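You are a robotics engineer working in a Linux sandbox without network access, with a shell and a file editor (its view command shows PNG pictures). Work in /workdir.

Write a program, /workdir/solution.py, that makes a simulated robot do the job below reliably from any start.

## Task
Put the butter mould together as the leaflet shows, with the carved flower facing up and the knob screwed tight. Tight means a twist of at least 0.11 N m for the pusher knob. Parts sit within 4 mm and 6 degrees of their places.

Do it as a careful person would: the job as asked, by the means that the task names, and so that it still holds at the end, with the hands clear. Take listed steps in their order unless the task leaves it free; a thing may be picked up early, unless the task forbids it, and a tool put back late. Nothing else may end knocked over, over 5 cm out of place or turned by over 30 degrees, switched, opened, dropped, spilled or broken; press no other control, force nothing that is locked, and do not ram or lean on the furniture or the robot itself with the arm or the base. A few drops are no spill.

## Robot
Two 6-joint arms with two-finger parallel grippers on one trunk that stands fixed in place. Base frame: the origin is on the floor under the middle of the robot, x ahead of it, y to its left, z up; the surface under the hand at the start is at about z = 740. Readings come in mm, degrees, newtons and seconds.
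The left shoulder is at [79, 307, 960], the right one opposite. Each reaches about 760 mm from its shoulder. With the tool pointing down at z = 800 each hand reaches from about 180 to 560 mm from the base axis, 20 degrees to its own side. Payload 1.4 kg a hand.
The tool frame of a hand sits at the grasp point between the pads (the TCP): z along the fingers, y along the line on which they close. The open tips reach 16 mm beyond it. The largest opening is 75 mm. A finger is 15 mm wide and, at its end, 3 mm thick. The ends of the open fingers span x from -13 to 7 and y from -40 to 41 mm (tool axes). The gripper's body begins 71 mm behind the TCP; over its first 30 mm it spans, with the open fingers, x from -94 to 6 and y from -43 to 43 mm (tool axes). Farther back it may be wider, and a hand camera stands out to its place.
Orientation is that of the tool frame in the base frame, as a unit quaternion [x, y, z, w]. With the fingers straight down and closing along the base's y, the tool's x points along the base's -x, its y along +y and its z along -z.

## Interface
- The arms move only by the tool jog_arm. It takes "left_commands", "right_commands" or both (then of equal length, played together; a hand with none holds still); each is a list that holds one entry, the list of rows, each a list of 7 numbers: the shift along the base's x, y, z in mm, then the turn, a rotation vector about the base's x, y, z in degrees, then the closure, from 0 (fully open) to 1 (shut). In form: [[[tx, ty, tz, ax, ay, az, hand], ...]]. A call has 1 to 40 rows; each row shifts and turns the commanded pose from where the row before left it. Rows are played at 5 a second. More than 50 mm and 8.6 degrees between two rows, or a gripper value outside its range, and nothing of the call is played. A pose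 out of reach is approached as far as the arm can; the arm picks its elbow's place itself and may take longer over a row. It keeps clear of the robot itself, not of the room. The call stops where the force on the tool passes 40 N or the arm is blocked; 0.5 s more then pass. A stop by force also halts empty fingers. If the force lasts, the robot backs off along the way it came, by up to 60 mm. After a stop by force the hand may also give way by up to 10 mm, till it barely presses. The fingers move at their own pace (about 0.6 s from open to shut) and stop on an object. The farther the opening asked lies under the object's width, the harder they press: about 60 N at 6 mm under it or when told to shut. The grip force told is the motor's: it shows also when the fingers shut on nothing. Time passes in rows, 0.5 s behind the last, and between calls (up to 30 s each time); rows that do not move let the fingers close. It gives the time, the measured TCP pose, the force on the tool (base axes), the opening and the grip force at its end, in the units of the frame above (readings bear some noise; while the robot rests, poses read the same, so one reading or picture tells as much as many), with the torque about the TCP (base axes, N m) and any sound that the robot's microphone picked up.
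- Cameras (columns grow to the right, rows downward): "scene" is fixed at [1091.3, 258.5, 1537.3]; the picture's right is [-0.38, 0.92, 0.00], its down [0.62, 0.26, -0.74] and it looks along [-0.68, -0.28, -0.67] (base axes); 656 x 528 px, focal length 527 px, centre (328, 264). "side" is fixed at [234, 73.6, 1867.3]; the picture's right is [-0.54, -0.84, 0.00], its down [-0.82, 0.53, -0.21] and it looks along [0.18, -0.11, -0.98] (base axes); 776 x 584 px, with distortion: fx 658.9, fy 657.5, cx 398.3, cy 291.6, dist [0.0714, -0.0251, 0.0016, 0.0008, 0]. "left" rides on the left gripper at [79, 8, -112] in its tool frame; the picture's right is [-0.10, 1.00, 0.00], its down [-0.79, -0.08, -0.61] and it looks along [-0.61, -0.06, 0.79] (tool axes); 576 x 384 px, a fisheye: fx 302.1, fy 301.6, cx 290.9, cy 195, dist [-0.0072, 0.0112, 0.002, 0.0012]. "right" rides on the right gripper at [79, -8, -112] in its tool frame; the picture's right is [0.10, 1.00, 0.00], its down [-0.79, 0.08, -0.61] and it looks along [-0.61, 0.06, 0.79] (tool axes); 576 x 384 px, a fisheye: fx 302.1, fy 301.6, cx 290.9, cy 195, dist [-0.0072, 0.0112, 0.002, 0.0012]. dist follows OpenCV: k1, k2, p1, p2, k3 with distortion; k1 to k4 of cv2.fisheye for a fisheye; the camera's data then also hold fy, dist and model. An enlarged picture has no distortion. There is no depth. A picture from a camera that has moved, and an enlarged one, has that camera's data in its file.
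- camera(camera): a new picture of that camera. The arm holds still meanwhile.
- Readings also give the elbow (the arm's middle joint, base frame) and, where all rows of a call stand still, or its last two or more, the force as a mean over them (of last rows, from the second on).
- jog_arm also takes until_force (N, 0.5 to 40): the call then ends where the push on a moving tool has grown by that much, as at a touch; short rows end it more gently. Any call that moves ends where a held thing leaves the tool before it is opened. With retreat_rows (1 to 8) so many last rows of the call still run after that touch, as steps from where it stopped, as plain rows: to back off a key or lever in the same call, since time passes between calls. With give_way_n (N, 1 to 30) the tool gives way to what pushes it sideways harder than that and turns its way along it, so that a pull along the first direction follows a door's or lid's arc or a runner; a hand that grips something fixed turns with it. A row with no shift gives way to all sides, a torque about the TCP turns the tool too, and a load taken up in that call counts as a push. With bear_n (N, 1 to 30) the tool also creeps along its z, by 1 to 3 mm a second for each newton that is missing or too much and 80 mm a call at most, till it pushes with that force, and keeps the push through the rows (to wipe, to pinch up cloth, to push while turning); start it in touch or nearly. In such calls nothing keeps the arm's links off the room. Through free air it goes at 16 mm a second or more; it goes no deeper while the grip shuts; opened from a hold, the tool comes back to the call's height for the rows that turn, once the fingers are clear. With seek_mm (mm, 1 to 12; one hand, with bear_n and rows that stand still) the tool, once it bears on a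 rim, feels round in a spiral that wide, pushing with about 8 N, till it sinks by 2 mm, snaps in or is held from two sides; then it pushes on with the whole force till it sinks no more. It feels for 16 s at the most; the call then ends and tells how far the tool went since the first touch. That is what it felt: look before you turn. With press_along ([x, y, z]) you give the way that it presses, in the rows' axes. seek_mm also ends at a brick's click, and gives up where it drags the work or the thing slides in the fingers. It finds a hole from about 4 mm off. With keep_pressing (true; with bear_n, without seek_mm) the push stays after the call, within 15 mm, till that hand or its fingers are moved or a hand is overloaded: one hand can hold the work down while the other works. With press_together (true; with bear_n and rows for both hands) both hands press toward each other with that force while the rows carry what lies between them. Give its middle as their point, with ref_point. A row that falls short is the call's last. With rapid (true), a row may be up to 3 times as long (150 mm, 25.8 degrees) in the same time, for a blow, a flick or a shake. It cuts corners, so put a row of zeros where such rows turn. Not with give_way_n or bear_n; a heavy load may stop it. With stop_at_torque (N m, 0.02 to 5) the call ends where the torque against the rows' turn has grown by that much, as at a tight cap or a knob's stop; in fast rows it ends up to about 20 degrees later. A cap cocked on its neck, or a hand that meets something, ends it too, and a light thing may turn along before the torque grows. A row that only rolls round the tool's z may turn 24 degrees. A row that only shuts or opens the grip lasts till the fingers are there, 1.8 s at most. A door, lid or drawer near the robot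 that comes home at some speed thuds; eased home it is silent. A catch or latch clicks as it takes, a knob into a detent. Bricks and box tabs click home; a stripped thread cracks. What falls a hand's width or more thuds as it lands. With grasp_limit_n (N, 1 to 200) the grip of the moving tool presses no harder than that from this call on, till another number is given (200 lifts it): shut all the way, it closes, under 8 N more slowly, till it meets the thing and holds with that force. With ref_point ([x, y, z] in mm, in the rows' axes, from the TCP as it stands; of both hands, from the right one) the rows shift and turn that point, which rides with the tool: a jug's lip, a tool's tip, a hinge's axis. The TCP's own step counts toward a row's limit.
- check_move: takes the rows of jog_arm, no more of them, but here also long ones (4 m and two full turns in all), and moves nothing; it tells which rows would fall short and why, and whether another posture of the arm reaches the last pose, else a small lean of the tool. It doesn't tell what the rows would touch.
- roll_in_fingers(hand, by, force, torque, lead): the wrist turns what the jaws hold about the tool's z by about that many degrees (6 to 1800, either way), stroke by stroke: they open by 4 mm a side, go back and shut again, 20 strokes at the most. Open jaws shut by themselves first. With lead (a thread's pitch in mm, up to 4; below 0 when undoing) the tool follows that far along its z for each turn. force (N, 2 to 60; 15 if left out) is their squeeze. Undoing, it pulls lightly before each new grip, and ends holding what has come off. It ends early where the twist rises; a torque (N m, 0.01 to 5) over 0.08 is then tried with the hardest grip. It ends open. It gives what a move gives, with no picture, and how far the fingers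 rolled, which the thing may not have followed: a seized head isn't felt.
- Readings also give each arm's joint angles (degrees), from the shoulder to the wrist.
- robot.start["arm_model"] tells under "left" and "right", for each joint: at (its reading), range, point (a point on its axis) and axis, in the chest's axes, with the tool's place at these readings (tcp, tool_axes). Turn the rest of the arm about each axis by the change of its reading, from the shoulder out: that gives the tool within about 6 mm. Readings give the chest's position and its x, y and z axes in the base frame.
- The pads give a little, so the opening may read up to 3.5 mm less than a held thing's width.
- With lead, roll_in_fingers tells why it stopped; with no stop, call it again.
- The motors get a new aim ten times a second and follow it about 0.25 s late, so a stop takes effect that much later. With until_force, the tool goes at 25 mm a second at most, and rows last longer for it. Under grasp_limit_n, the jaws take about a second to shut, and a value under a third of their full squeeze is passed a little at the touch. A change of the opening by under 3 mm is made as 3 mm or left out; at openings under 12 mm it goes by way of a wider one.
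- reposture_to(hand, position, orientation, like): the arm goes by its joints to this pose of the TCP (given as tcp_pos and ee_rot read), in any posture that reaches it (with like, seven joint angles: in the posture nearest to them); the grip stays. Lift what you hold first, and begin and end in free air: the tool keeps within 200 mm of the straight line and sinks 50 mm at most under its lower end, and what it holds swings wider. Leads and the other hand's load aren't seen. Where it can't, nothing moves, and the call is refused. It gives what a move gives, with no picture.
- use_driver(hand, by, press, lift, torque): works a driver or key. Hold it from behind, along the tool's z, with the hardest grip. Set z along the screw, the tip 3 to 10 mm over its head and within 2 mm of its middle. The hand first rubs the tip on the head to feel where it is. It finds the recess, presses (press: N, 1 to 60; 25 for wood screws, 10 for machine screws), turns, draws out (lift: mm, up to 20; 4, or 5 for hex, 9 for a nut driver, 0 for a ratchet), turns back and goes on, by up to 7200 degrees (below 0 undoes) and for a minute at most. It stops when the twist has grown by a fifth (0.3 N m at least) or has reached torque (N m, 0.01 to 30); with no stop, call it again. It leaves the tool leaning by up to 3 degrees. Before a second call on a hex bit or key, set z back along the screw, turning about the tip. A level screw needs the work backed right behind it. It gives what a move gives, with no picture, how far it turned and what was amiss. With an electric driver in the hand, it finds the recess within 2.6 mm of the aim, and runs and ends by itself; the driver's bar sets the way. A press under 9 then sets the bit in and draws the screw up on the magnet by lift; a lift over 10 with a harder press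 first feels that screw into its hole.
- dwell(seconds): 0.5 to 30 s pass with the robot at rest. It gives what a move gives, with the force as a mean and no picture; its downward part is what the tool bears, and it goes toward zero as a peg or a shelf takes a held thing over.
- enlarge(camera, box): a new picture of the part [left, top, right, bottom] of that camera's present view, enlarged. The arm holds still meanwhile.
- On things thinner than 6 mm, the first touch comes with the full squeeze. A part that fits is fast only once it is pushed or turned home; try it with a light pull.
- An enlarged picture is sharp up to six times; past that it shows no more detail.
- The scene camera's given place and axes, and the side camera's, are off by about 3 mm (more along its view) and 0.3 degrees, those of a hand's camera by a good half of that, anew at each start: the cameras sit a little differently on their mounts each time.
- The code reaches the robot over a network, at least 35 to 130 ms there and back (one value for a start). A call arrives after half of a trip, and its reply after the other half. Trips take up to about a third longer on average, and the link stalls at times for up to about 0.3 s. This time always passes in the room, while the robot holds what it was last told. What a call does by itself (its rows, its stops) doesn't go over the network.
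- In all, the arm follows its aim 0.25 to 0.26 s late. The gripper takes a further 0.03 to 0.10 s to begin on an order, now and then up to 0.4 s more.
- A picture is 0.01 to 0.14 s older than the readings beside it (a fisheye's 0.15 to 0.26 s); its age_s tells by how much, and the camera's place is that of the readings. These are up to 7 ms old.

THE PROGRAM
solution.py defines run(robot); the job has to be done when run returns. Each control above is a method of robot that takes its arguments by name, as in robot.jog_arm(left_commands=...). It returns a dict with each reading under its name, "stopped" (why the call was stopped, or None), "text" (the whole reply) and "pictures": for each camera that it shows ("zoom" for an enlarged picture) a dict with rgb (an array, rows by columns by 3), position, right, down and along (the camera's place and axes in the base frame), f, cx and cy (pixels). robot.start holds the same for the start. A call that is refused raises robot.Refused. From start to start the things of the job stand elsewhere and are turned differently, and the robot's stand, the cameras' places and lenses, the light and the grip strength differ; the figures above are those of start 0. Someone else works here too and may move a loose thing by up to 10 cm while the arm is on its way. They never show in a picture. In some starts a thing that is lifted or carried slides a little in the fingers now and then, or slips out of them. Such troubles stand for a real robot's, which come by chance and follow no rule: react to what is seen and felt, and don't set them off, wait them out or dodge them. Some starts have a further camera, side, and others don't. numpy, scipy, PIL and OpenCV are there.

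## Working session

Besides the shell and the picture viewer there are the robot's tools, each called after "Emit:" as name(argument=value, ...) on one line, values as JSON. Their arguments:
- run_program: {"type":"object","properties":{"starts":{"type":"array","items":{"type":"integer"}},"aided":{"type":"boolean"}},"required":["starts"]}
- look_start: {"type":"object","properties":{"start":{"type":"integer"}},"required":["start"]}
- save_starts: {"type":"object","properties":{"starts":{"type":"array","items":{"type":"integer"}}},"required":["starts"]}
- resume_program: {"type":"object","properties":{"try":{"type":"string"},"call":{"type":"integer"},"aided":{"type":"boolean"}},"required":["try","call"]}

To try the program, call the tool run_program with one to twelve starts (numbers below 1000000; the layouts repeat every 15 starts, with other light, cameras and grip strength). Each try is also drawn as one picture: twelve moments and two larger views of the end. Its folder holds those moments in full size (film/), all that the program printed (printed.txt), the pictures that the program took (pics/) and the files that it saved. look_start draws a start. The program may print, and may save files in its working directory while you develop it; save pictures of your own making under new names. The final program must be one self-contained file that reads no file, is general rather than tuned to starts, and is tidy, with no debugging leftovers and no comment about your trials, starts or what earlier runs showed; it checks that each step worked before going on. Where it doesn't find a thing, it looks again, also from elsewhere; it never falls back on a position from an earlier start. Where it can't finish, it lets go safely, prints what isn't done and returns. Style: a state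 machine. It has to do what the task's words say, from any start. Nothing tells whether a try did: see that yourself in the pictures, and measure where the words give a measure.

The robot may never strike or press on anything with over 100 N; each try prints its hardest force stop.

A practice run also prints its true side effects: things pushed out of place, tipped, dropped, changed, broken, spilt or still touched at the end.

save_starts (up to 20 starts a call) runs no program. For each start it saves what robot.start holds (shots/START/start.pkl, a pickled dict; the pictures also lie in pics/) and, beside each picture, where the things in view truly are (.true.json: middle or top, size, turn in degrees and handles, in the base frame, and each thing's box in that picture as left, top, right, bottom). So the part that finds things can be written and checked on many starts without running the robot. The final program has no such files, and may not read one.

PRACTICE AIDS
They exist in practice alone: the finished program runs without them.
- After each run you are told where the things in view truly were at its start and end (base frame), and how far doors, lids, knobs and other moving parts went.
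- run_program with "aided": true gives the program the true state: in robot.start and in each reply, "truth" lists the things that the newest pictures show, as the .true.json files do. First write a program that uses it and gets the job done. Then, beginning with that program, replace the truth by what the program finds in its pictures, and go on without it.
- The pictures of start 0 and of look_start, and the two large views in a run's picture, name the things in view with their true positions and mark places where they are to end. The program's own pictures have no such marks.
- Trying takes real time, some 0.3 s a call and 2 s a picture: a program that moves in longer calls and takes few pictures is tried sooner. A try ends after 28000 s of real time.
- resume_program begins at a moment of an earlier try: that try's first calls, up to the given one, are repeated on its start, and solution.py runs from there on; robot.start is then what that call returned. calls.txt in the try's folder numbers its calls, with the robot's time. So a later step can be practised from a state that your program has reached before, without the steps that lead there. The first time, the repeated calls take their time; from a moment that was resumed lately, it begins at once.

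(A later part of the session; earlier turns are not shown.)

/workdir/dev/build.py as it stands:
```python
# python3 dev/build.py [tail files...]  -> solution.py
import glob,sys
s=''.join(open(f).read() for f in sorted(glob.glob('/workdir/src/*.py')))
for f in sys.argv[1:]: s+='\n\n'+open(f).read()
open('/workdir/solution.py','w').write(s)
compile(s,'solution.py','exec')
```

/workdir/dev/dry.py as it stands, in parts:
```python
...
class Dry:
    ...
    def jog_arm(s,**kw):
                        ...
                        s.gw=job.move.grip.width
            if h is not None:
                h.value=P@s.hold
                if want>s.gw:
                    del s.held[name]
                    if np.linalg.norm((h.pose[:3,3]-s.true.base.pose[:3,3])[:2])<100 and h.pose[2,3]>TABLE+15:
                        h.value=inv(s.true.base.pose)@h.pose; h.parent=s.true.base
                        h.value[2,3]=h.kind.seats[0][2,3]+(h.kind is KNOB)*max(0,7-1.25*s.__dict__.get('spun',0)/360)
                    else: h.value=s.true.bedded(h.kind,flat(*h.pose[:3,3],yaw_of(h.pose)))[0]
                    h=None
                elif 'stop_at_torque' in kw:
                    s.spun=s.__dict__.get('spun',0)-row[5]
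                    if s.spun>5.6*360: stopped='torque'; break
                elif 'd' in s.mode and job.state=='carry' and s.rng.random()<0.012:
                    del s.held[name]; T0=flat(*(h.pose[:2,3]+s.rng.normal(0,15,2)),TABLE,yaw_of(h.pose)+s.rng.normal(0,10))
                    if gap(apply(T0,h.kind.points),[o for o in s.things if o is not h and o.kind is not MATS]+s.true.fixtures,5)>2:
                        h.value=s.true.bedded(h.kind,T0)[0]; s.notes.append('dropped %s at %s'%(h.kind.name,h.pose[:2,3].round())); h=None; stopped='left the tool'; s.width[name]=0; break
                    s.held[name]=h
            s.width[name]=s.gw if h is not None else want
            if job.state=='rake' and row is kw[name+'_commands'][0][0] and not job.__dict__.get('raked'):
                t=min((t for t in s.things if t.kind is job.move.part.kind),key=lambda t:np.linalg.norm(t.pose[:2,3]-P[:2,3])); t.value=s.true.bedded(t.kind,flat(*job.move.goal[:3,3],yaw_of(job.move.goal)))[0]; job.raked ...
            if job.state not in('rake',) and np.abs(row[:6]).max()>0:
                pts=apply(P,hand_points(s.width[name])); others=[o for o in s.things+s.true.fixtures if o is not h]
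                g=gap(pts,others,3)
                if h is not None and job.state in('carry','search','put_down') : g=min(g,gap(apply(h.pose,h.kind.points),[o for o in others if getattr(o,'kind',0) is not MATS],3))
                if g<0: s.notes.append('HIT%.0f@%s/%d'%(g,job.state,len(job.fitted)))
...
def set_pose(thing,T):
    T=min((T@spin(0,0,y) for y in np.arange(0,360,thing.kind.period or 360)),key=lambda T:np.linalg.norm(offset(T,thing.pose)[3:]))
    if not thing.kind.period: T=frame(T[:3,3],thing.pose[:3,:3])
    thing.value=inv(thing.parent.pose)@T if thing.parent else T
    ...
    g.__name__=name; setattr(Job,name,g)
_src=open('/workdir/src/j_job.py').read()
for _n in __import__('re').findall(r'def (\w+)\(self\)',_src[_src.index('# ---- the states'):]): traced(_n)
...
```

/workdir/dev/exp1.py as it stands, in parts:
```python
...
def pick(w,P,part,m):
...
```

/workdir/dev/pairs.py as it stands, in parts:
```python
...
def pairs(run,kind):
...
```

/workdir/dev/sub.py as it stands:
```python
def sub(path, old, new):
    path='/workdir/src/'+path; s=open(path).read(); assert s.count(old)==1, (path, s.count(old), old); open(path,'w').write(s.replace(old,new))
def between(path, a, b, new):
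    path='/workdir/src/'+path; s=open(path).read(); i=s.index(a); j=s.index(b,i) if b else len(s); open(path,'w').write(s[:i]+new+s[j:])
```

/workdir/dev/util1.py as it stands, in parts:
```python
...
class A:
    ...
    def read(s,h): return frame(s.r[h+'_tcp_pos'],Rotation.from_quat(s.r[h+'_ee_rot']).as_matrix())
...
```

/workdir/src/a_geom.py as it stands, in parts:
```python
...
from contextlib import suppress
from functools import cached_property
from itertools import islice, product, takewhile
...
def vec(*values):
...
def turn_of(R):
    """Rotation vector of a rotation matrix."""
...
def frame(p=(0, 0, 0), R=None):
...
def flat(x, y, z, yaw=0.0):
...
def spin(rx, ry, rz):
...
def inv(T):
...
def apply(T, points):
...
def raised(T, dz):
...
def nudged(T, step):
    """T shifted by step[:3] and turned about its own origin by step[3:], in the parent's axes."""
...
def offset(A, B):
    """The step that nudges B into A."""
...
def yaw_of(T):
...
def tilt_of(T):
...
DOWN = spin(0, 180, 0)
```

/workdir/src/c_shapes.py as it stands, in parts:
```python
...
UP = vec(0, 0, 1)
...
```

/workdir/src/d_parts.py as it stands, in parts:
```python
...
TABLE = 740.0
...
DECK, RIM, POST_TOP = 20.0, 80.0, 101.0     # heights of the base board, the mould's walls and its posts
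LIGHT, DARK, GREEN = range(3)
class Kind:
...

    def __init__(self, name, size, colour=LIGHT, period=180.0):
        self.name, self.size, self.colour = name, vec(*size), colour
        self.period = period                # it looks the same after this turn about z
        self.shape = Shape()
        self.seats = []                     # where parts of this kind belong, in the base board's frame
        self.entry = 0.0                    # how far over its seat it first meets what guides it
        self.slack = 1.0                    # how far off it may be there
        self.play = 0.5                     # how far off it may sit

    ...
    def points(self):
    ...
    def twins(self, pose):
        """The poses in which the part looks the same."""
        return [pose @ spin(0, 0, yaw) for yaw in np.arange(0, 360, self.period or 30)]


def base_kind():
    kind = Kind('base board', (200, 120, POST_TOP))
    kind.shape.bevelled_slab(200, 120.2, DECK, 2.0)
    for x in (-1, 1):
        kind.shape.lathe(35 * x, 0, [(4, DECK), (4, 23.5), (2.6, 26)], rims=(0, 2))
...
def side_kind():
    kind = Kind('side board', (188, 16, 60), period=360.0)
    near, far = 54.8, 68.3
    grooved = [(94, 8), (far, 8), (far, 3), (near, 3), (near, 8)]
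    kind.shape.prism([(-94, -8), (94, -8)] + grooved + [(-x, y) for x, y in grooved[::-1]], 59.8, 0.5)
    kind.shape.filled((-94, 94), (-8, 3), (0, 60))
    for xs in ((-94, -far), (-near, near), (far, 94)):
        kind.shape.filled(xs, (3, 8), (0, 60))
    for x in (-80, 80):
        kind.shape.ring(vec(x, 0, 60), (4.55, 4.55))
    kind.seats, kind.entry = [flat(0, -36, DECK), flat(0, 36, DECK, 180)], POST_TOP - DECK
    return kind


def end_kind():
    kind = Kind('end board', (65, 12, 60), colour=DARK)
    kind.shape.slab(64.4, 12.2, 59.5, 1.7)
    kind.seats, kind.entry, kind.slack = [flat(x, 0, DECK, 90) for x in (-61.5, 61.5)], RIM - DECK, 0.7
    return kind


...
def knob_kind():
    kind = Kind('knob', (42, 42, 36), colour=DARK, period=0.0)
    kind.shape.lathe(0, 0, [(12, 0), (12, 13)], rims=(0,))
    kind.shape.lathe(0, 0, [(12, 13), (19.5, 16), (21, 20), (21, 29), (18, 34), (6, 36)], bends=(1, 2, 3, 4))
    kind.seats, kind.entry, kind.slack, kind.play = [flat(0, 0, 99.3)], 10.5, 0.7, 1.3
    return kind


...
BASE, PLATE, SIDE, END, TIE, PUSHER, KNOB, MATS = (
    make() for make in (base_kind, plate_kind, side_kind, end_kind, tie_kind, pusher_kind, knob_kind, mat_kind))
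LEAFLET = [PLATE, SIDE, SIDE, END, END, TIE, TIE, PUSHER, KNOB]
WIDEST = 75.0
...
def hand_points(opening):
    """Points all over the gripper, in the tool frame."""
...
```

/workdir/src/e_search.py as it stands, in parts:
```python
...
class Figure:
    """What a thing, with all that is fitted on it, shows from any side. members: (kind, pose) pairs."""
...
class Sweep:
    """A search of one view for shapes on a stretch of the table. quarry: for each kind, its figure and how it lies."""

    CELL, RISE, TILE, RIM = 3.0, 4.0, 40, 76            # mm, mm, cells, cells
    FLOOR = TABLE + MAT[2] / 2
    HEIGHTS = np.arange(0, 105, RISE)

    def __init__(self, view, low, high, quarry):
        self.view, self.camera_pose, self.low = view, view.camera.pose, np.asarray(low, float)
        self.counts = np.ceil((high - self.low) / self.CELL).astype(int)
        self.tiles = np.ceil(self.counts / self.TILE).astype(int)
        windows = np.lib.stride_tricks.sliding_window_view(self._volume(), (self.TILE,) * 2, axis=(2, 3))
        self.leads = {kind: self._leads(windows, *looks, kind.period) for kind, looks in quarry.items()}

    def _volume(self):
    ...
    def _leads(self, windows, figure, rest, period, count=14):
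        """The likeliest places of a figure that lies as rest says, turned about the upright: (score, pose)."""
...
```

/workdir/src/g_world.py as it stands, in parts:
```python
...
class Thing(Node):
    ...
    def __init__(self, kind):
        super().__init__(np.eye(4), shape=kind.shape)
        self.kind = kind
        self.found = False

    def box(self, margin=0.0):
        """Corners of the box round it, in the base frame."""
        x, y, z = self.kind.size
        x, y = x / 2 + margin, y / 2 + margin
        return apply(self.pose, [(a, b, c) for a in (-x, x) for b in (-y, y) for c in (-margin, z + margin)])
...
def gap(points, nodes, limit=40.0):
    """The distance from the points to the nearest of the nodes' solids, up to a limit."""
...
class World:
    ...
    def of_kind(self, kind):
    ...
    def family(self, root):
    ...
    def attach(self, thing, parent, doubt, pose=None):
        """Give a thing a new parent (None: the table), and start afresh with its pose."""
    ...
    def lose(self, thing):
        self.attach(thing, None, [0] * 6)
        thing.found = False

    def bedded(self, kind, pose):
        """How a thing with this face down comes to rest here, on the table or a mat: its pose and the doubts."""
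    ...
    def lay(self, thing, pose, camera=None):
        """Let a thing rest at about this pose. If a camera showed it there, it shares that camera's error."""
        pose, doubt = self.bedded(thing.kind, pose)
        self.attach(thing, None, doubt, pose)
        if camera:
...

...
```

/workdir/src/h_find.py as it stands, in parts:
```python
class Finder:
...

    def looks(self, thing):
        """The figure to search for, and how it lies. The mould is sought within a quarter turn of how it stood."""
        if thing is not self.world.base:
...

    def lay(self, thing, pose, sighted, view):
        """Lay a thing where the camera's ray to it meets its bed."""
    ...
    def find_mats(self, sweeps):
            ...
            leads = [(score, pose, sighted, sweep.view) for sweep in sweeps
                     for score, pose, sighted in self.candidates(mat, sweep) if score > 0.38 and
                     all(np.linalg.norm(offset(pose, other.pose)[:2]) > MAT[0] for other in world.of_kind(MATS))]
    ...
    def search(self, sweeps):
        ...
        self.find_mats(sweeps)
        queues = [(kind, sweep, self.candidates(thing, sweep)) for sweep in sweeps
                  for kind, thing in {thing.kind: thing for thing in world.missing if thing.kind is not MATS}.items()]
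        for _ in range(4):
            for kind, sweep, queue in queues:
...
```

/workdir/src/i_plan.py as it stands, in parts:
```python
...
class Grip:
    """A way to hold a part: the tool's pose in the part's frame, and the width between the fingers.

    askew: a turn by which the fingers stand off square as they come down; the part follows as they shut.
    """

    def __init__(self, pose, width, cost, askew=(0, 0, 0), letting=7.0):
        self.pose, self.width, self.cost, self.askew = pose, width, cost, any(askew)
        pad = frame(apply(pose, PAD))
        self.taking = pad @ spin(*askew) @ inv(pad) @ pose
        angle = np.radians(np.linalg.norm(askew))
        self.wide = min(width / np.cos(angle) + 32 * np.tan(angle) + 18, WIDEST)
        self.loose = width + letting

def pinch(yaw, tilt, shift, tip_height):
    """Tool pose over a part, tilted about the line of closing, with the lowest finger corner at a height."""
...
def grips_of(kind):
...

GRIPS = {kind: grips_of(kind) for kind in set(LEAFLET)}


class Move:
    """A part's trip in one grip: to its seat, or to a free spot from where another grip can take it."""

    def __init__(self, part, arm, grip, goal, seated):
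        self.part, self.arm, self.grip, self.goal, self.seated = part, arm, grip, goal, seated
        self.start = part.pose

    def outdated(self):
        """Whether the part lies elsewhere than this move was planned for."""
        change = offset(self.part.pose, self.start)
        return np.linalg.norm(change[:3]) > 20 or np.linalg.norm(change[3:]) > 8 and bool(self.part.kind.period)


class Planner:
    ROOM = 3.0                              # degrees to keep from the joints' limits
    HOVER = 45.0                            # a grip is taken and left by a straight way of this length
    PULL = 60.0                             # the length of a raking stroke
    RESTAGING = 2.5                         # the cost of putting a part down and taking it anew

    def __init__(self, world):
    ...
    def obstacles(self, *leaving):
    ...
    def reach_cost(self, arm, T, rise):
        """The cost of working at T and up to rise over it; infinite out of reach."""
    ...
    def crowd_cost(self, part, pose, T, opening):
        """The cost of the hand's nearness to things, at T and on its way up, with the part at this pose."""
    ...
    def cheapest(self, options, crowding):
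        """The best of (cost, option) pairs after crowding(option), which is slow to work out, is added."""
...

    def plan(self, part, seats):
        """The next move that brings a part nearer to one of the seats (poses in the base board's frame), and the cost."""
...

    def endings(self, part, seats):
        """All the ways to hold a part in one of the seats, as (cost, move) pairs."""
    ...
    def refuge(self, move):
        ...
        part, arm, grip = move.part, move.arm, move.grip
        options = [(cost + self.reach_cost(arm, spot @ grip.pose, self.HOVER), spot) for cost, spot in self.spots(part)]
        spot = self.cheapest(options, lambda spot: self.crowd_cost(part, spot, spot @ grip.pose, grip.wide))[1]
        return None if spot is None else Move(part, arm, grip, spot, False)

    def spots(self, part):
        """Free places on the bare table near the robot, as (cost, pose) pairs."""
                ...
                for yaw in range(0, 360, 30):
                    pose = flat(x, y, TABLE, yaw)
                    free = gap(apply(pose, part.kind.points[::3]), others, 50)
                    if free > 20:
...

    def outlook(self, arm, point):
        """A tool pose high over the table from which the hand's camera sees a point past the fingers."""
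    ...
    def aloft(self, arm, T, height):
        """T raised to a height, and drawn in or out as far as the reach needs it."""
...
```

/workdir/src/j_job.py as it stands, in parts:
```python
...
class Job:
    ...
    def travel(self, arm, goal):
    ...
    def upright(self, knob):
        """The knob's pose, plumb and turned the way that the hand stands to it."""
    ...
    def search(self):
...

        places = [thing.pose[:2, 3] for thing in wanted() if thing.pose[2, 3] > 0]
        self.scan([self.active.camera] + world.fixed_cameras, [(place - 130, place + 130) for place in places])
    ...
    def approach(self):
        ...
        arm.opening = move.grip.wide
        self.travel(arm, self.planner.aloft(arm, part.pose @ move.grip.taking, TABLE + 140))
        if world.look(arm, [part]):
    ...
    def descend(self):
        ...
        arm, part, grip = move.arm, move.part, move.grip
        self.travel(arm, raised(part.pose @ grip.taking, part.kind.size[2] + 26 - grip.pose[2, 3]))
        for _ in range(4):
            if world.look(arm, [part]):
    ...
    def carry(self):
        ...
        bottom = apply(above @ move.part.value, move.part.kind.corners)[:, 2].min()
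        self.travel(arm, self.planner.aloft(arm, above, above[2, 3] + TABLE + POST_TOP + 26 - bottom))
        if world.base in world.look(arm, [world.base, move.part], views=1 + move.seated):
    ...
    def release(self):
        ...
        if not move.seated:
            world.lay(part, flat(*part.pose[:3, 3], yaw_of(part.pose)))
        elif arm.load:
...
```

View /workdir/runs/020_start42/film.png

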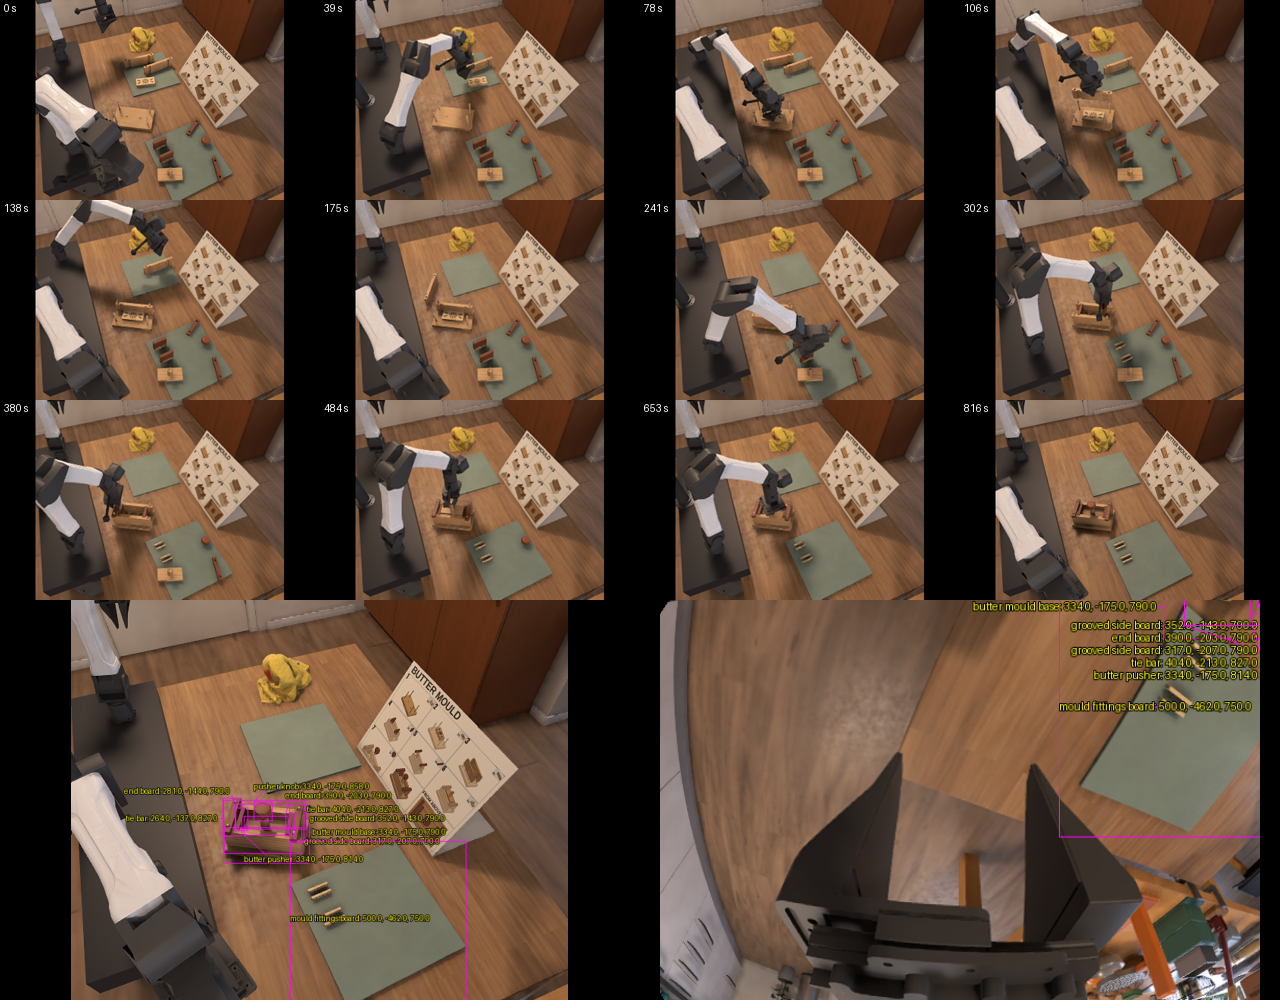

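Emit:
run_program(starts=[51,59,48,45])

```text
start 51: the program ran to its end; ended at 841 s after 387 calls; force stops 0; side effects: none; picture: runs/021_start51/film.png
truly, at the start (base frame, mm): butter mould base middle [489.0, -97.0, 790.0], turned -130.0 degrees; carved flower plate middle [471.0, 111.0, 758.0], turned 70.0 degrees; grooved side board middle [587.0, 288.0, 779.0], turned 174.0 degrees; end board middle [483.0, -293.0, 779.0], turned -87.0 degrees; tie bar middle [656.0, -294.0, 756.0], turned -72.0 degrees; grooved side board middle [583.0, 213.0, 779.0], turned -5.0 degrees; end board middle [486.0, -363.0, 779.0], turned -87.0 degrees; tie bar middle [648.0, -466.0, 756.0], turned 86.0 degrees; butter pusher middle [466.0, -457.0, 785.0], turned 162.0 degrees; pusher knob middle [652.0, -529.0, 767.0], turned 43.0 degrees; mould parts board middle [617.0, 201.0, 744.0], turned -93.0 degrees; yellow t-shirt middle [671.0, 518.0, 772.0], its own corners (two of the hem, then the upper outer ends) [[675.0, 439.0, 741.0], [667.0, 511.0, 741.0], [769.0, 567.0, 741.0], [594.0, 463.0, 741.0]], the middle of its top edge [693.0, 602.0, 745.0], 21% lying open
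truly, at the end (base frame, mm): butter mould base middle [489.0, -97.0, 790.0], turned -130.0 degrees; carved flower plate middle [490.0, -97.0, 769.0], turned 49.0 degrees; grooved side board middle [462.0, -73.0, 790.0], turned -130.0 degrees; end board middle [530.0, -50.0, 790.0], turned -131.0 degrees; tie bar middle [437.0, -157.0, 827.0], turned -130.0 degrees; grooved side board middle [517.0, -120.0, 790.0], turned 50.0 degrees; end board middle [450.0, -145.0, 790.0], turned -130.0 degrees; tie bar middle [541.0, -36.0, 827.0], turned 50.0 degrees; butter pusher middle [490.0, -95.0, 814.0], turned 48.0 degrees; pusher knob middle [490.0, -95.0, 858.0], turned 149.0 degrees
truly, parts that move: citrus press lever turns from 80 (shut) to 0 (open) degrees: 80 at the start, 80 to 80 on the way, 80 at the end; nut mill crank turns from 0 (shut) to 360 (open) degrees: -72000 at the start, -72000 to -72000 on the way, -72000 at the end
Done.

start 59: the program ran to its end; ended at 872 s after 382 calls; force stops 0; side effects: none; picture: runs/021_start59/film.png
truly, at the start (base frame, mm): butter mould base middle [415.0, -98.0, 790.0], turned -150.0 degrees; carved flower plate middle [469.0, 109.0, 758.0], turned 88.0 degrees; grooved side board middle [581.0, 264.0, 779.0], turned -158.0 degrees; end board middle [530.0, -275.0, 779.0], turned -90.0 degrees; tie bar middle [623.0, -219.0, 755.0], turned 30.0 degrees; grooved side board middle [644.0, 210.0, 779.0], turned -175.0 degrees; end board middle [530.0, -345.0, 779.0], turned -90.0 degrees; tie bar middle [718.0, -330.0, 756.0], turned 171.0 degrees; butter pusher middle [447.0, -459.0, 782.0], turned 26.0 degrees; pusher knob middle [636.0, -463.0, 767.0], turned -99.0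 degrees; mould parts board middle [600.0, 217.0, 744.0], turned -86.0 degrees; yellow t-shirt middle [671.0, 518.0, 772.0], its own corners (two of the hem, then the upper outer ends) [[675.0, 439.0, 741.0], [667.0, 511.0, 741.0], [769.0, 567.0, 741.0], [594.0, 463.0, 741.0]], the middle of its top edge [693.0, 602.0, 745.0], 21% lying open
truly, at the end (base frame, mm): butter mould base middle [415.0, -98.0, 790.0], turned -150.0 degrees; carved flower plate middle [414.0, -98.0, 769.0], turned 30.0 degrees; grooved side board middle [433.0, -129.0, 790.0], turned 30.0 degrees; end board middle [468.0, -67.0, 790.0], turned -150.0 degrees; tie bar middle [346.0, -138.0, 827.0], turned 30.0 degrees; grooved side board middle [396.0, -66.0, 790.0], turned -150.0 degrees; end board middle [362.0, -130.0, 790.0], turned -150.0 degrees; tie bar middle [483.0, -57.0, 827.0], turned -150.0 degrees; butter pusher middle [413.0, -99.0, 814.0], turned 28.0 degrees; pusher knob middle [413.0, -99.0, 858.0], turned 23.0 degrees
truly, parts that move: nut mill crank turns from 0 (shut) to 360 (open) degrees: -72000 at the start, -72000 to -72000 on the way, -72000 at the end; citrus press lever turns from 80 (shut) to 0 (open) degrees: 80 at the start, 80 to 80 on the way, 80 at the end
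Done.

start 48: the program ran to its end; ended at 832 s after 375 calls; force stops 0; side effects: none; picture: runs/021_start48/film.png
truly, at the start (base frame, mm): butter mould base middle [401.0, -139.0, 790.0], turned -152.0 degrees; carved flower plate middle [472.0, 56.0, 758.0], turned -165.0 degrees; grooved side board middle [554.0, 236.0, 779.0], turned -57.0 degrees; end board middle [467.0, -346.0, 779.0], turned -91.0 degrees; tie bar middle [668.0, -102.0, 747.0], turned 34.0 degrees; grooved side board middle [618.0, 125.0, 779.0], turned 168.0 degrees; end board middle [466.0, -416.0, 779.0], turned -91.0 degrees; tie bar middle [594.0, -437.0, 756.0], turned 90.0 degrees; butter pusher middle [440.0, -504.0, 785.0], turned -158.0 degrees; pusher knob middle [623.0, -521.0, 767.0], turned -24.0 degrees; yellow t-shirt middle [621.0, 468.0, 772.0], its own corners (two of the hem, then the upper outer ends) [[625.0, 389.0, 741.0], [617.0, 461.0, 741.0], [719.0, 517.0, 741.0], [544.0, 413.0, 741.0]], the middle of its top edge [643.0, 552.0, 745.0], 21% lying open; mould parts board middle [549.0, 152.0, 744.0], turned -99.0 degrees
truly, at the end (base frame, mm): butter mould base middle [402.0, -140.0, 790.0], turned -152.0 degrees; carved flower plate middle [402.0, -139.0, 769.0], turned -152.0 degrees; grooved side board middle [385.0, -107.0, 790.0], turned -152.0 degrees; end board middle [457.0, -111.0, 790.0], turned -153.0 degrees; tie bar middle [473.0, -102.0, 827.0], turned 28.0 degrees; grooved side board middle [419.0, -172.0, 790.0], turned 28.0 degrees; end board middle [347.0, -169.0, 790.0], turned -153.0 degrees; tie bar middle [331.0, -177.0, 827.0], turned 28.0 degrees; butter pusher middle [402.0, -139.0, 814.0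], turned -154.0 degrees; pusher knob middle [402.0, -139.0, 858.0], turned 105.0 degrees
truly, parts that move: citrus press lever turns from 80 (shut) to 0 (open) degrees: 80 at the start, 80 to 80 on the way, 80 at the end; nut mill crank turns from 0 (shut) to 360 (open) degrees: -72000 at the start, -72000 to -72000 on the way, -72000 at the end
Done.

start 45: the program ran to its end; ended at 793 s after 350 calls; force stops 0; side effects: none; picture: runs/021_start45/film.png
truly, at the start (base frame, mm): butter mould base middle [426.0, -87.0, 790.0], turned -133.0 degrees; carved flower plate middle [424.0, 118.0, 758.0], turned -163.0 degrees; grooved side board middle [507.0, 285.0, 779.0], turned -2.0 degrees; end board middle [381.0, -304.0, 779.0], turned -87.0 degrees; tie bar middle [593.0, -54.0, 747.0], turned 1.0 degrees; grooved side board middle [541.0, 215.0, 779.0], turned -171.0 degrees; end board middle [385.0, -374.0, 779.0], turned -87.0 degrees; tie bar middle [510.0, -361.0, 756.0], turned -94.0 degrees; butter pusher middle [292.0, -460.0, 781.0], turned 128.0 degrees; pusher knob middle [537.0, -519.0, 767.0], turned 47.0 degrees; mould fittings board middle [477.0, -398.0, 750.0], turned -87.0 degrees; yellow t-shirt middle [571.0, 518.0, 772.0], its own corners (two of the hem, then the upper outer ends) [[575.0, 439.0, 741.0], [567.0, 511.0, 741.0], [669.0, 567.0, 741.0], [494.0, 463.0, 741.0]], the middle of its top edge [593.0, 602.0, 745.0], 21% lying open; mould parts board middle [520.0, 215.0, 744.0], turned -90.0 degrees
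truly, at the end (base frame, mm): butter mould base middle [426.0, -88.0, 790.0], turned -133.0 degrees; carved flower plate middle [427.0, -88.0, 769.0], turned -133.0 degrees; grooved side board middle [399.0, -63.0, 790.0], turned -133.0 degrees; end board middle [385.0, -134.0, 790.0], turned -133.0 degrees; tie bar middle [481.0, -29.0, 827.0], turned -133.0 degrees; grooved side board middle [453.0, -113.0, 790.0], turned 47.0 degrees; end board middle [468.0, -42.0, 790.0], turned -133.0 degrees; tie bar middle [371.0, -146.0, 827.0], turned -133.0 degrees; butter pusher middle [425.0, -89.0, 814.0], turned 45.0 degrees; pusher knob middle [425.0, -89.0, 858.0], turned 91.0 degrees; mould fittings board middle [477.0, -398.0, 750.0], turned -87.0 degrees
truly, parts that move: citrus press lever turns from 80 (shut) to 0 (open) degrees: 80 at the start, 80 to 80 on the way, 80 at the end; nut mill crank turns from 0 (shut) to 360 (open) degrees: -72000 at the start, -72000 to -72000 on the way, -72000 at the end
Done.
```

```bash
cd /workdir; for r in 00 01 020; do python3 dev/brief.py $r 2>/dev/null | grep -E "^##|MISHAP|SOUND|search|STOP" | cut -c1-220; done | tail -80
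```

```text
## 010_start5 found(many)miss[] STOP#140 MISHAP:carry found(side )miss[]
## 010_start9 found(many)miss[]
## 011_start3 
## 011_start5 
## 011_start9 
## 012_start10 survey@0 found(many)miss[] 
  [8] flowe l yaw180 tilt-28 z21 seat: MISHAP:grasp recover@14 
  [15] flowe r yaw180 tilt-28 z21 seat: search@20 found(flowe)miss[] 
## 012_start11 survey@0 found(many)miss[] 
  [8] flowe l yaw-0 tilt-10 z21 seat: carry@17 STOP#18 MISHAP:carry recover@18 search@20 found(flowe)miss[] 
## 013_start10 
## 014_start10 
## 015_start10 
## 016_start0 survey@0 found(many)miss[] 
## 016_start3 survey@0 found(many)miss[] 
  [183] tie b r yaw180 tilt-28 z20 seat: MISHAP:grasp recover@189 search@190 found(tie b)miss[] 
## 017_start1 survey@0 found(many)miss[] 
## 017_start14 survey@0 found(many)miss[] 
  [200] tie b r yaw-0 tilt-28 z20 skew30 seat: MISHAP:descend recover@205 search@206 found(tie b)miss[] 
  [209] tie b r yaw-0 tilt-42 z20 skew15 spot: carry@218 MISHAP:carry recover@218 carry@220 put_down@222 carry@222 put_down@224 carry@224 put_down@226 carry@226 put_down@228 carry@228 put_down@230 carry@230 put_down@232 
## 017_start18 survey@0 found(many)miss[] 
  [206] tie b l yaw114 tilt-0 sh19 z26 spot: rake@213 search@216 found(tie b)miss[] 
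  [219] tie b l yaw104 tilt-0 sh13 z27 spot: rake@225 search@228 found(tie b)miss[] 
## 017_start8 survey@0 found(many)miss[] 
## 018_start12 survey@0
## 018_start2 survey@0
## 018_start29 survey@0 found(many)miss[] 
  [314] tie b r yaw151 tilt-34 sh-39 z27 spot: rake@320 search@323 found(tie b)miss[] 
## 018_start4 survey@0 found(many)miss[] 
  [62] side  r yaw180 tilt-42 sh-12 z47 seat: MISHAP:approach recover@62 
  [63] side  r yaw180 tilt-42 sh-24 z47 seat: MISHAP:approach recover@63 
## 018_start5 survey@0
## 018_start6 survey@0 found(many)miss[] 
  [226] tie b l yaw180 tilt-35 z20 seat: MISHAP:grasp recover@239 
## 018_start7 survey@0 found(many)miss[] 
  [187] pushe r yaw90 tilt-0 z48 seat: MISHAP:descend recover@194 search@195 found(pushe)miss[] 
## 018_start9 survey@0
## 019_start32 survey@0 found(many)miss[] 
  [197] tie b r yaw-0 tilt-42 z20 skew-15 seat: MISHAP:descend recover@199 
## 019_start35 survey@0 found(many)miss[] 
## 019_start39 survey@0 found(many)miss[] 
## 019_start42 survey@0 found(many)miss[] 
  [7] flowe r yaw-0 tilt-28 z21 seat: MISHAP:approach recover@7 
  [82] side  r yaw180 tilt-0 z46 seat: MISHAP:approach recover@83 
  [83] side  r yaw180 tilt-0 sh12 z46 seat: MISHAP:approach recover@83 
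  [83] side  r yaw180 tilt-0 sh-12 z46 seat: MISHAP:approach recover@83 
  [83] side  r yaw180 tilt-10 z47 seat: MISHAP:approach recover@83 
  [83] side  r yaw180 tilt-0 sh-24 z46 seat: MISHAP:approach recover@83 
  [83] side  r yaw180 tilt-10 sh12 z47 seat: MISHAP:approach recover@83 
  [83] side  r yaw180 tilt-10 sh-12 z47 seat: MISHAP:approach recover@83 
  [83] side  r yaw180 tilt-20 z47 seat: MISHAP:approach recover@83 
  [83] side  r yaw180 tilt-0 z46 seat: MISHAP:approach recover@83 
  [83] side  r yaw180 tilt10 z47 seat: MISHAP:approach recover@83 
  [83] side  r yaw180 tilt-0 sh24 z46 seat: MISHAP:approach recover@83 give_up@83 MISHAP:give_up
## 020_start40 survey@0 found(many)miss[] 
## 020_start41 survey@0 found(many)miss[] 
## 020_start42 survey@0 found(many)miss[] 
  [7] flowe r yaw-0 tilt-28 z21 seat: MISHAP:descend recover@12 search@13 found(flowe)miss[] 
## 020_start43 survey@0 found(many)miss[] 
```

```bash
cd /workdir; cp -r src bak/src_021; cat > tmp/e.py <<'E'
exec(open('/workdir/dev/sub.py').read())
sub('a_geom.py','from functools import cached_property','from functools import cache, cached_property, partial')
# ---- parts
sub('d_parts.py','''    def __init__(self, name, size, colour=LIGHT, period=180.0):
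        self.name, self.size, self.colour = name, vec(*size), colour
        self.period = period                # it looks the same after this turn about z
''','''    def __init__(self, name, size, colour=LIGHT, period=180.0, reversible=False, topples=False):
        self.name, self.size, self.colour = name, vec(*size), colour
        self.period = period                # it looks the same after this turn about z
        self.reversible = reversible        # it looks the same upside down
        self.topples = topples              # a fall or a knock may leave it on its side
''')
sub('d_parts.py','''        return [pose @ spin(0, 0, yaw) for yaw in np.arange(0, 360, self.period or 30)]
''','''        return [pose @ spin(0, 0, yaw) for yaw in np.arange(0, 360, self.period or 30)]

    def lying(self, turn):
        """The pose in which the part, turned so, lies on the origin."""
        corners = apply(turn, self.corners)
        return frame(-(corners.min(0) + corners.max(0)) / 2 * (1, 1, 0) - corners[:, 2].min() * UP) @ turn
''')
sub('d_parts.py',"(188, 16, 60), period=360.0)","(188, 16, 60), period=360.0, reversible=True, topples=True)")
sub('d_parts.py',"(65, 12, 60), colour=DARK)","(65, 12, 60), colour=DARK, reversible=True, topples=True)")
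sub('d_parts.py',"(42, 42, 36), colour=DARK, period=0.0)","(42, 42, 36), colour=DARK, period=0.0, topples=True)")
# ---- world
sub('g_world.py','''        self.kind = kind
        self.found = False
''','''        self.kind = kind
        self.found = self.ever_found = False

    @property
    def top(self):
        return self.box()[:, 2].max()
''')
sub('g_world.py','''        self.attach(thing, None, [0] * 6)
        thing.found = False
''','''        self.attach(thing, None, [0] * 6)
        thing.found, thing.ever_found = False, True
''')
sub('g_world.py','''        pose, doubt = self.bedded(thing.kind, pose)
        self.attach''','''        if tilt_of(pose) > 135 and thing.kind.reversible:
            pose = pose @ frame(thing.kind.size * UP) @ DOWN
        pose, doubt = self.bedded(thing.kind, pose)
        self.attach''')
# ---- finder
sub('e_search.py','''quarry: for each kind, its figure and how it lies."""''','''quarry: the guises of each kind."""''')
sub('e_search.py','''        self.leads = {kind: self._leads(windows, *looks, kind.period) for kind, looks in quarry.items()}
''','''        self.leads = {kind: [self._leads(windows, *guise) for guise in guises] for kind, guises in quarry.items()}
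''')
between('h_find.py','    def looks(self, thing):','    def lay(self, thing','''    def guises(self, thing):
        """What to search for: a figure, how it lies, and through what angle to turn it about the upright."""
        kind = thing.kind
        if thing is self.world.base:
            fitted = [(part.kind, part.value) for part in self.world.family(thing)[1:]]
            return [(Figure([(BASE, np.eye(4)), *fitted]), spin(0, 0, yaw_of(thing.value) - 90), 180)]
        toppled = [(self.figures[kind], kind.lying(spin(90, 0, 0)), 360)] * (kind.topples and thing.ever_found)
        return [(self.figures[kind], np.eye(4), kind.period)] + toppled

    def sweep(self, view, low, high):
        missing = sorted(self.world.missing, key=lambda thing: thing.ever_found)
        return Sweep(view, low, high, {thing.kind: self.guises(thing) for thing in missing})

    def candidates(self, kind, sweep, leads):
        """A sweep's leads that are worth a try: (score, how it lies, its place as the camera has it)."""
        for score, pose in leads:
            if score > self.LEAD:
                for flip in (0, 180) if kind is SIDE else (0,):
                    yield score, pose @ spin(0, 0, flip), apply(inv(sweep.camera_pose), pose[:3, 3])

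''')
sub('h_find.py','self.candidates(mat, sweep) if score > 0.38 and','self.candidates(MATS, sweep, *sweep.leads[MATS]) if score > 0.38 and')
sub('h_find.py','''        queues = [(kind, sweep, self.candidates(thing, sweep)) for sweep in sweeps
                  for kind, thing in {thing.kind: thing for thing in world.missing if thing.kind is not MATS}.items()]
''','''        queues = [(kind, sweep, self.candidates(kind, sweep, leads)) for sweep in sweeps
                  for kind in sweep.leads if kind is not MATS for leads in sweep.leads[kind]]
''')
# ---- planner
sub('i_plan.py','''    askew: a turn by which the fingers stand off square as they come down; the part follows as they shut.
    """

    def __init__(self, pose, width, cost, askew=(0, 0, 0), letting=7.0):
        self.pose, self.width, self.cost, self.askew = pose, width, cost, any(askew)
''','''    askew: a turn by which the fingers stand off square as they come down; the part follows as they shut.
    lie: how the part is put down in this grip.
    """

    def __init__(self, pose, width, cost, askew=(0, 0, 0), letting=7.0, lie=np.eye(4)):
        self.pose, self.width, self.cost, self.askew, self.lie = pose, width, cost, any(askew), lie
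''')
sub('i_plan.py','self.loose = width + letting','self.loose = min(width + letting, WIDEST)')
sub('i_plan.py','''GRIPS = {kind: grips_of(kind) for kind in set(LEAFLET)}
''','''GRIPS = {kind: grips_of(kind) for kind in set(LEAFLET)}


@cache
def righting_grips(kind, up):
    """Grips that give a toppled part a quarter turn about the line of closing. up: its axis that points up."""
    grips = []
    for closing in (axis for axis in np.vstack([np.eye(3), -np.eye(3)]) if not axis @ up):
        rest = kind.lying(frame(R=[np.cross(closing, up), closing, up]))
        length, width, height = np.abs(rest[:3, :3]) @ kind.size
        lie = kind.lying(spin(0, -90, 0) @ rest)
        rise = abs(lie[2, 2]) if kind.reversible else lie[2, 2]
        if width > WIDEST - 8 or rise < -0.5:
            continue
        shifts = {share * max(0, length / 2 - 20) for share in (0, 0.5, 1)}
        tips = {max(3, share * height - 12) for share in (0.5, 0.7)}
        for yaw, tilt, shift, tip in product((0, 180), (30, 38, 45, 52, 60), shifts, tips):
            pose = inv(rest) @ pinch(yaw, -tilt if yaw else tilt, shift, tip)
            if apply(lie @ pose, hand_points(width))[:, 2].min() > 5:
                grips.append(Grip(pose, width, 20 * (1 - rise) + shift / 25 + tip / 50, letting=18, lie=lie))
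    return grips
''')
between('i_plan.py','    def plan(self, part, seats):','    def endings(self','''    def pick_cost(self, part, arm, grip):
        return self.reach_cost(arm, part.pose @ grip.taking, self.HOVER) + self.failures[arm, grip]

    def pick_crowding(self, part, grip):
        turned = apply(part.pose @ grip.taking @ inv(grip.pose), part.kind.points)
        if grip.askew and gap(turned, self.obstacles(part, *self.world.of_kind(MATS)), 5) < 4:
            return np.inf
        return self.crowd_cost(part, part.pose, part.pose @ grip.taking, grip.wide)

    def plan(self, part, seats):
        """The next move that brings a part nearer to one of the seats, and the cost."""
        kind = part.kind
        if tilt_of(part.pose) > 45:
            return self.staging(part, righting_grips(kind, tuple(part.pose[2, :3].round())))
        pick_cost, at_pick = cache(partial(self.pick_cost, part)), cache(partial(self.pick_crowding, part))

        @cache
        def at_seat(move):
            seat = self.world.base.pose @ move.goal
            return self.crowd_cost(part, seat, seat @ move.grip.pose, move.grip.loose)

        ends = self.endings(part, seats)
        direct = self.cheapest([(cost + pick_cost(move.arm, move.grip), move) for cost, move in ends],
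                               lambda move: at_pick(move.grip) + at_seat(move))
        last_cost, last = self.cheapest([(cost, move) for cost, move in ends if not move.grip.askew], at_seat)
        if last is None or direct[0] < last_cost + self.RESTAGING:
            return direct
        cost, move = self.staging(part, GRIPS[kind], last)
        return min(direct, (cost + last_cost + self.RESTAGING, move), key=lambda pair: pair[0])

    def staging(self, part, grips, then=None):
        """A move in one of the grips to a free spot, and the cost. then: the move that has to start from there."""
        at_pick, spots = cache(partial(self.pick_crowding, part)), {}

        def again(spot, crowded):
            return then and min(self.reach_cost(then.arm, twin @ then.grip.pose, self.HOVER) +
                                (crowded and self.crowd_cost(part, twin, twin @ then.grip.pose, then.grip.wide))
                                for twin in part.kind.twins(spot)) or 0

        def crowding(move):
            at_spot = self.crowd_cost(part, move.goal, move.goal @ move.grip.pose, move.grip.wide)
            return at_pick(move.grip) + at_spot + again(move.goal, True)

        picks = [(self.pick_cost(part, arm, grip) + grip.cost, arm, grip) for arm in self.world.arms for grip in grips]
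        picks = (pick for pick in sorted(picks, key=lambda pick: pick[0]) if pick[0] < np.inf and at_pick(pick[2]) < np.inf)
        options = []
        for cost, arm, grip in islice(picks, 12):
            if id(grip.lie) not in spots:
                spots[id(grip.lie)] = [(cost + again(spot, False), spot) for cost, spot in self.spots(part, grip.lie)]
            options += [(cost - grip.cost / 2 + spot_cost + self.reach_cost(arm, spot @ grip.pose, self.HOVER),
                         Move(part, arm, grip, spot, False)) for spot_cost, spot in spots[id(grip.lie)] if spot_cost < np.inf]
        return self.cheapest(options, crowding)

''')
sub('i_plan.py','for cost, spot in self.spots(part)]\n        spot = self.cheapest','\n                   for cost, spot in self.spots(part, grip.lie)]\n        spot = self.cheapest')
sub('i_plan.py','self.HOVER), spot) \n','self.HOVER), spot)\n')
sub('i_plan.py','def spots(self, part):','def spots(self, part, lie):')
sub('i_plan.py','pose = flat(x, y, TABLE, yaw)\n','pose = flat(x, y, TABLE, yaw) @ lie\n')
# ---- job
sub('j_job.py','if thing.pose[2, 3] > 0]','if thing.ever_found]')
sub('j_job.py','part.pose @ move.grip.taking, TABLE + 140))','part.pose @ move.grip.taking, max(TABLE + 140, part.top + 55)))')
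sub('j_job.py','''        self.travel(arm, raised(part.pose @ grip.taking, part.kind.size[2] + 26 - grip.pose[2, 3]))
''','''        self.travel(arm, self.planner.aloft(arm, part.pose @ grip.taking, part.top + 26))
''')
sub('j_job.py','''above[2, 3] + TABLE + POST_TOP + 26 - bottom))''','''above[2, 3] + TABLE + (POST_TOP + 26 if move.seated else 70) - bottom))''')
sub('j_job.py','world.lay(part, flat(*part.pose[:3, 3], yaw_of(part.pose)))','world.lay(part, nudged(move.goal, offset(part.pose, move.goal) * (1, 1, 0, 0, 0, 1)))')
E
python3 tmp/e.py && python3 dev/build.py && timeout 300 python3 dev/plancheck.py 0 6 10 12 14 | grep -E "layout|NO PLAN|RAKE|spot|Error|knob"
```

```text
--- layout 0 [426. -87.] -133
side board   left  yaw 180 tilt -0 sh   0 z 46 sk0 -> spot [280.  40. -90.]  crowd 0.0 0.0  1.0s
side board   left  yaw  -0 tilt-10 sh   0 z 47 sk0 -> spot [280.  40.  90.]  crowd 0.0 0.0  0.8s
knob         right yaw  -0 tilt -0 sh   0 z 27 sk0 -> seat [ 0.  0. 90.]  crowd 0.0 0.0  0.9s
--- layout 6 [489. -97.] -130
side board   left  yaw  -0 tilt-20 sh   0 z 47 sk0 -> spot [320.   0. 180.]  crowd 0.0 0.0  1.0s
side board   left  yaw 180 tilt-20 sh   0 z 47 sk0 -> spot [320.   0.   0.]  crowd 0.0 0.0  0.9s
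tie bar      right yaw  -0 tilt-35 sh   0 z 20 sk0 -> spot [ 320.    0. -120.]  crowd 0.0 0.0  2.8s
knob         right yaw 120 tilt-42 sh   0 z 28 sk0 -> spot [320.   0. 120.]  crowd 0.0 0.0  2.1s
knob         right yaw-165 tilt-10 sh   0 z 28 sk0 -> seat [   0.    0. -120.]  crowd 0.0 0.0  0.8s
--- layout 10 [ 351. -179.] 89
knob         right yaw-120 tilt-47 sh   0 z 27 sk0 -> spot [240.   0.  30.]  crowd 0.0 0.0  5.3s
knob         right yaw-135 tilt -0 sh   0 z 27 sk0 -> seat [0. 0. 0.]  crowd 0.0 0.0  1.0s
--- layout 12 [ 334. -175.] -28
side board   left  yaw  -0 tilt-28 sh   0 z 47 sk0 -> spot [280.  80.  90.]  crowd 0.0 0.0  0.8s
tie bar      right yaw 180 tilt-47 sh   0 z 19 sk30 -> spot [280.  80. 120.]  crowd 0.2 0.0  1.2s
knob         right yaw-150 tilt-28 sh   0 z 28 sk0 -> seat [  0.   0. 120.]  crowd 0.0 0.0  2.8s
--- layout 14 [415. -98.] -150
flower plate left  yaw  -0 tilt -0 sh   0 z 20 sk0 -> spot [320.   0.  30.]  crowd 0.0 0.0  2.4s
side board   left  yaw  -0 tilt-35 sh   0 z 47 sk0 -> spot [280.   0.  60.]  crowd 0.0 0.0  0.9s
RAKE 1.7159211673194419 [ 718. -330.  749.] (array([40.23, 22.83, 27.44]), (array([ -3.12,  72.98,  51.27,   3.78,  92.2 , -43.28]), np.float64(13.700138480793754)), np.float64(52.000000000000014))
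tie bar      right yaw -29 tilt-34 sh  39 z 27 sk0 -> spot [ 699. -320. -139.]  crowd 0.0 0.0  0.7s
tie bar      right yaw  -0 tilt-47 sh  28 z 19 sk0 -> spot [240.   0. -90.]  crowd 0.0 0.0  1.8s
knob         right yaw -90 tilt-35 sh   0 z 28 sk0 -> seat [  0.   0. 180.]  crowd 0.0 0.0  2.7s
```

```bash
cd /workdir; cat > tmp/e.py <<'E'
exec(open('/workdir/dev/sub.py').read())
sub('i_plan.py','    lie: how the part is put down in this grip.','    lie: the turn from upright in which the part is put down.')
sub('i_plan.py','lie=np.eye(4)):','lie=(0, 0, 0)):')
sub('i_plan.py','''                grips.append(Grip(pose, width, 20 * (1 - rise) + shift / 25 + tip / 50, letting=18, lie=lie))
''','''                cost = 20 * (1 - rise) + shift / 25 + tip / 50
                grips.append(Grip(pose, width, cost, letting=18, lie=tuple(turn_of(lie[:3, :3]))))
''')
between('i_plan.py','    def staging(self','    def endings(self','''    def staging(self, part, grips, then=None):
        """A move in one of the grips to a free spot, and the cost. then: the move that has to start from there."""
        at_pick = cache(partial(self.pick_crowding, part))

        def again(spot, crowded):
            if then is None:
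                return 0.0
            return min(self.reach_cost(then.arm, twin @ then.grip.pose, self.HOVER) +
                       (self.crowd_cost(part, twin, twin @ then.grip.pose, then.grip.wide) if crowded else 0)
                       for twin in part.kind.twins(spot))

        @cache
        def spots(lie):
            return [(cost + again(spot, False), spot) for cost, spot in self.spots(part, lie)]

        def crowding(move):
            at_spot = self.crowd_cost(part, move.goal, move.goal @ move.grip.pose, move.grip.wide)
            return at_pick(move.grip) + at_spot + again(move.goal, True)

        picks = {(arm, grip): self.pick_cost(part, arm, grip) for arm in self.world.arms for grip in grips}
        holds = sorted((hold for hold in picks if picks[hold] < np.inf), key=lambda hold: picks[hold] + hold[1].cost)
        options = []
        for arm, grip in islice((hold for hold in holds if at_pick(hold[1]) < np.inf), 12):
            for cost, spot in spots(grip.lie):
                cost += 0.5 * grip.cost + picks[arm, grip] + self.reach_cost(arm, spot @ grip.pose, self.HOVER)
                options.append((cost, Move(part, arm, grip, spot, False)))
        return self.cheapest(options, crowding)

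''')
between('i_plan.py','    def spots(self, part, lie):','    def outlook(','''    def spots(self, part, lie):
        """Free places for a part that lies so, on the bare table near the robot, as (cost, pose) pairs."""
        others, lying, found = self.obstacles(part), part.kind.lying(spin(*lie)), []
        for x, y, yaw in product(range(240, 401, 40), range(-240, 241, 40), range(0, 360, 30)):
            pose = flat(x, y, TABLE, yaw) @ lying
            free = gap(apply(pose, part.kind.points[::3]), others, 50)
            if free > 20:
                found.append(((50 - free) / 40 + np.hypot(x - 310, y) / 250, pose))
        return sorted(found, key=lambda pair: pair[0])[:120]

''')
s=open('/workdir/dev/dry.py').read()
s=s.replace("else: h.value=s.true.bedded(h.kind,flat(*h.pose[:3,3],yaw_of(h.pose)))[0]","else: s.true.lay(h,nudged(job.move.goal,offset(h.pose,job.move.goal)*(1,1,0,0,0,1)))")
s=s.replace("yaw_of(h.pose)+s.rng.normal(0,10))\n","yaw_of(h.pose)+s.rng.normal(0,10))\n                    if h.kind.topples and 't' in s.mode: T0=T0@h.kind.lying(spin(s.rng.choice([-90,90]),0,0))\n                    T0=s.true.bedded(h.kind,T0)[0]\n")
s=s.replace("s.rng.random()<0.012:","s.rng.random()<(0.012 if 't' not in s.mode else 0.05*(h.kind.topples and h.kind not in s.__dict__.setdefault('fell',[]))):")
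s=s.replace("h.value=s.true.bedded(h.kind,T0)[0]; s.notes","h.value=T0; s.__dict__.setdefault('fell',[]).append(h.kind); s.notes")
s=s.replace("    if not thing.kind.period: T=","    if not thing.kind.period and tilt_of(T)<20: T=")
open('/workdir/dev/dry.py','w').write(s)
E
python3 tmp/e.py && python3 dev/build.py; export OMP_NUM_THREADS=1 OPENBLAS_NUM_THREADS=1; (timeout 400 python3 dev/dry.py dt 0 7 > tmp/dry_a.txt 2>&1 &); timeout 400 python3 dev/dry.py dt 7 8 > tmp/dry_b.txt 2>&1; cat tmp/dry_a.txt tmp/dry_b.txt | cut -c1-500
```

```text
seed 0 start 0 layout 0 Done.
     29s put_down1 put_down2
seed 1 start 1 layout 1 Not done: fit the side board, fit the end board, fit the end board, fit the tie bar, fit the tie bar, fit the pusher, fit the knob, screw the knob tight
     6s dropped side board at [364.  21.] MISHAP:carry>travel/2 search2
seed 2 start 2 layout 2 Done.
     35s put_down2 dropped knob at [ 543. -365.] MISHAP:carry>travel/8 search8 put_down8
seed 3 start 3 layout 3 Not done: fit the knob, screw the knob tight
     52s dropped side board at [424. 140.] MISHAP:carry>travel/1 search1 put_down1 put_down2 HIT-0@descend/2 put_down2*2 rake6 search6 dropped knob at [ 576. -337.] MISHAP:carry>travel/8 search8 put_down8 HIT-1@put_down/8 put_down8*9
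seed 4 start 4 layout 4 Done.
     26s dropped knob at [ 554. -687.] MISHAP:carry>travel/8 search8 put_down8
seed 5 start 5 layout 5 Done.
     51s dropped side board at [556. 253.] MISHAP:carry>travel/2 search2 put_down2*3 dropped knob at [ 424. -193.] MISHAP:carry>travel/8 search8 put_down8
seed 7 start 7 layout 7 Done.
     29s dropped side board at [485.  31.] MISHAP:carry>travel/1 search1 put_down2 HIT-0@descend/2 put_down2
seed 8 start 8 layout 8 Done.
     37s dropped side board at [349.  29.] MISHAP:carry>travel/1 search1 put_down2 HIT-0@descend/2 put_down2 dropped end board at [ 400. -326.] MISHAP:carry>travel/3 search3 put_down4*2
seed 9 start 9 layout 9 Done.
     21s 
seed 10 start 10 layout 10 Done.
     25s put_down8
seed 11 start 11 layout 11 Not done: fit the side board, fit the end board, fit the end board, fit the tie bar, fit the tie bar, fit the pusher, fit the knob, screw the knob tight
     6s dropped side board at [564. 161.] MISHAP:carry>travel/2 search2
seed 12 start 12 layout 12 Done.
     34s dropped side board at [560. 142.] MISHAP:carry>travel/2 search2 put_down2 HIT-0@descend/2 put_down2*2 put_down6 dropped knob at [ 631. -408.] MISHAP:carry>travel/8 search8 put_down8*2 HIT-1@put_down/8 put_down8
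seed 13 start 13 layout 13 Done.
     44s dropped side board at [361.  19.] MISHAP:carry>travel/1 search1 put_down1 put_down2 HIT-0@descend/2 put_down2 dropped knob at [ 426. -255.] MISHAP:carry>travel/8 search8 put_down8*2
seed 14 start 14 layout 14 Done.
     31s put_down0 dropped side board at [599. 234.] MISHAP:carry>travel/1 search1 put_down2*2 rake6 search6 put_down6
```

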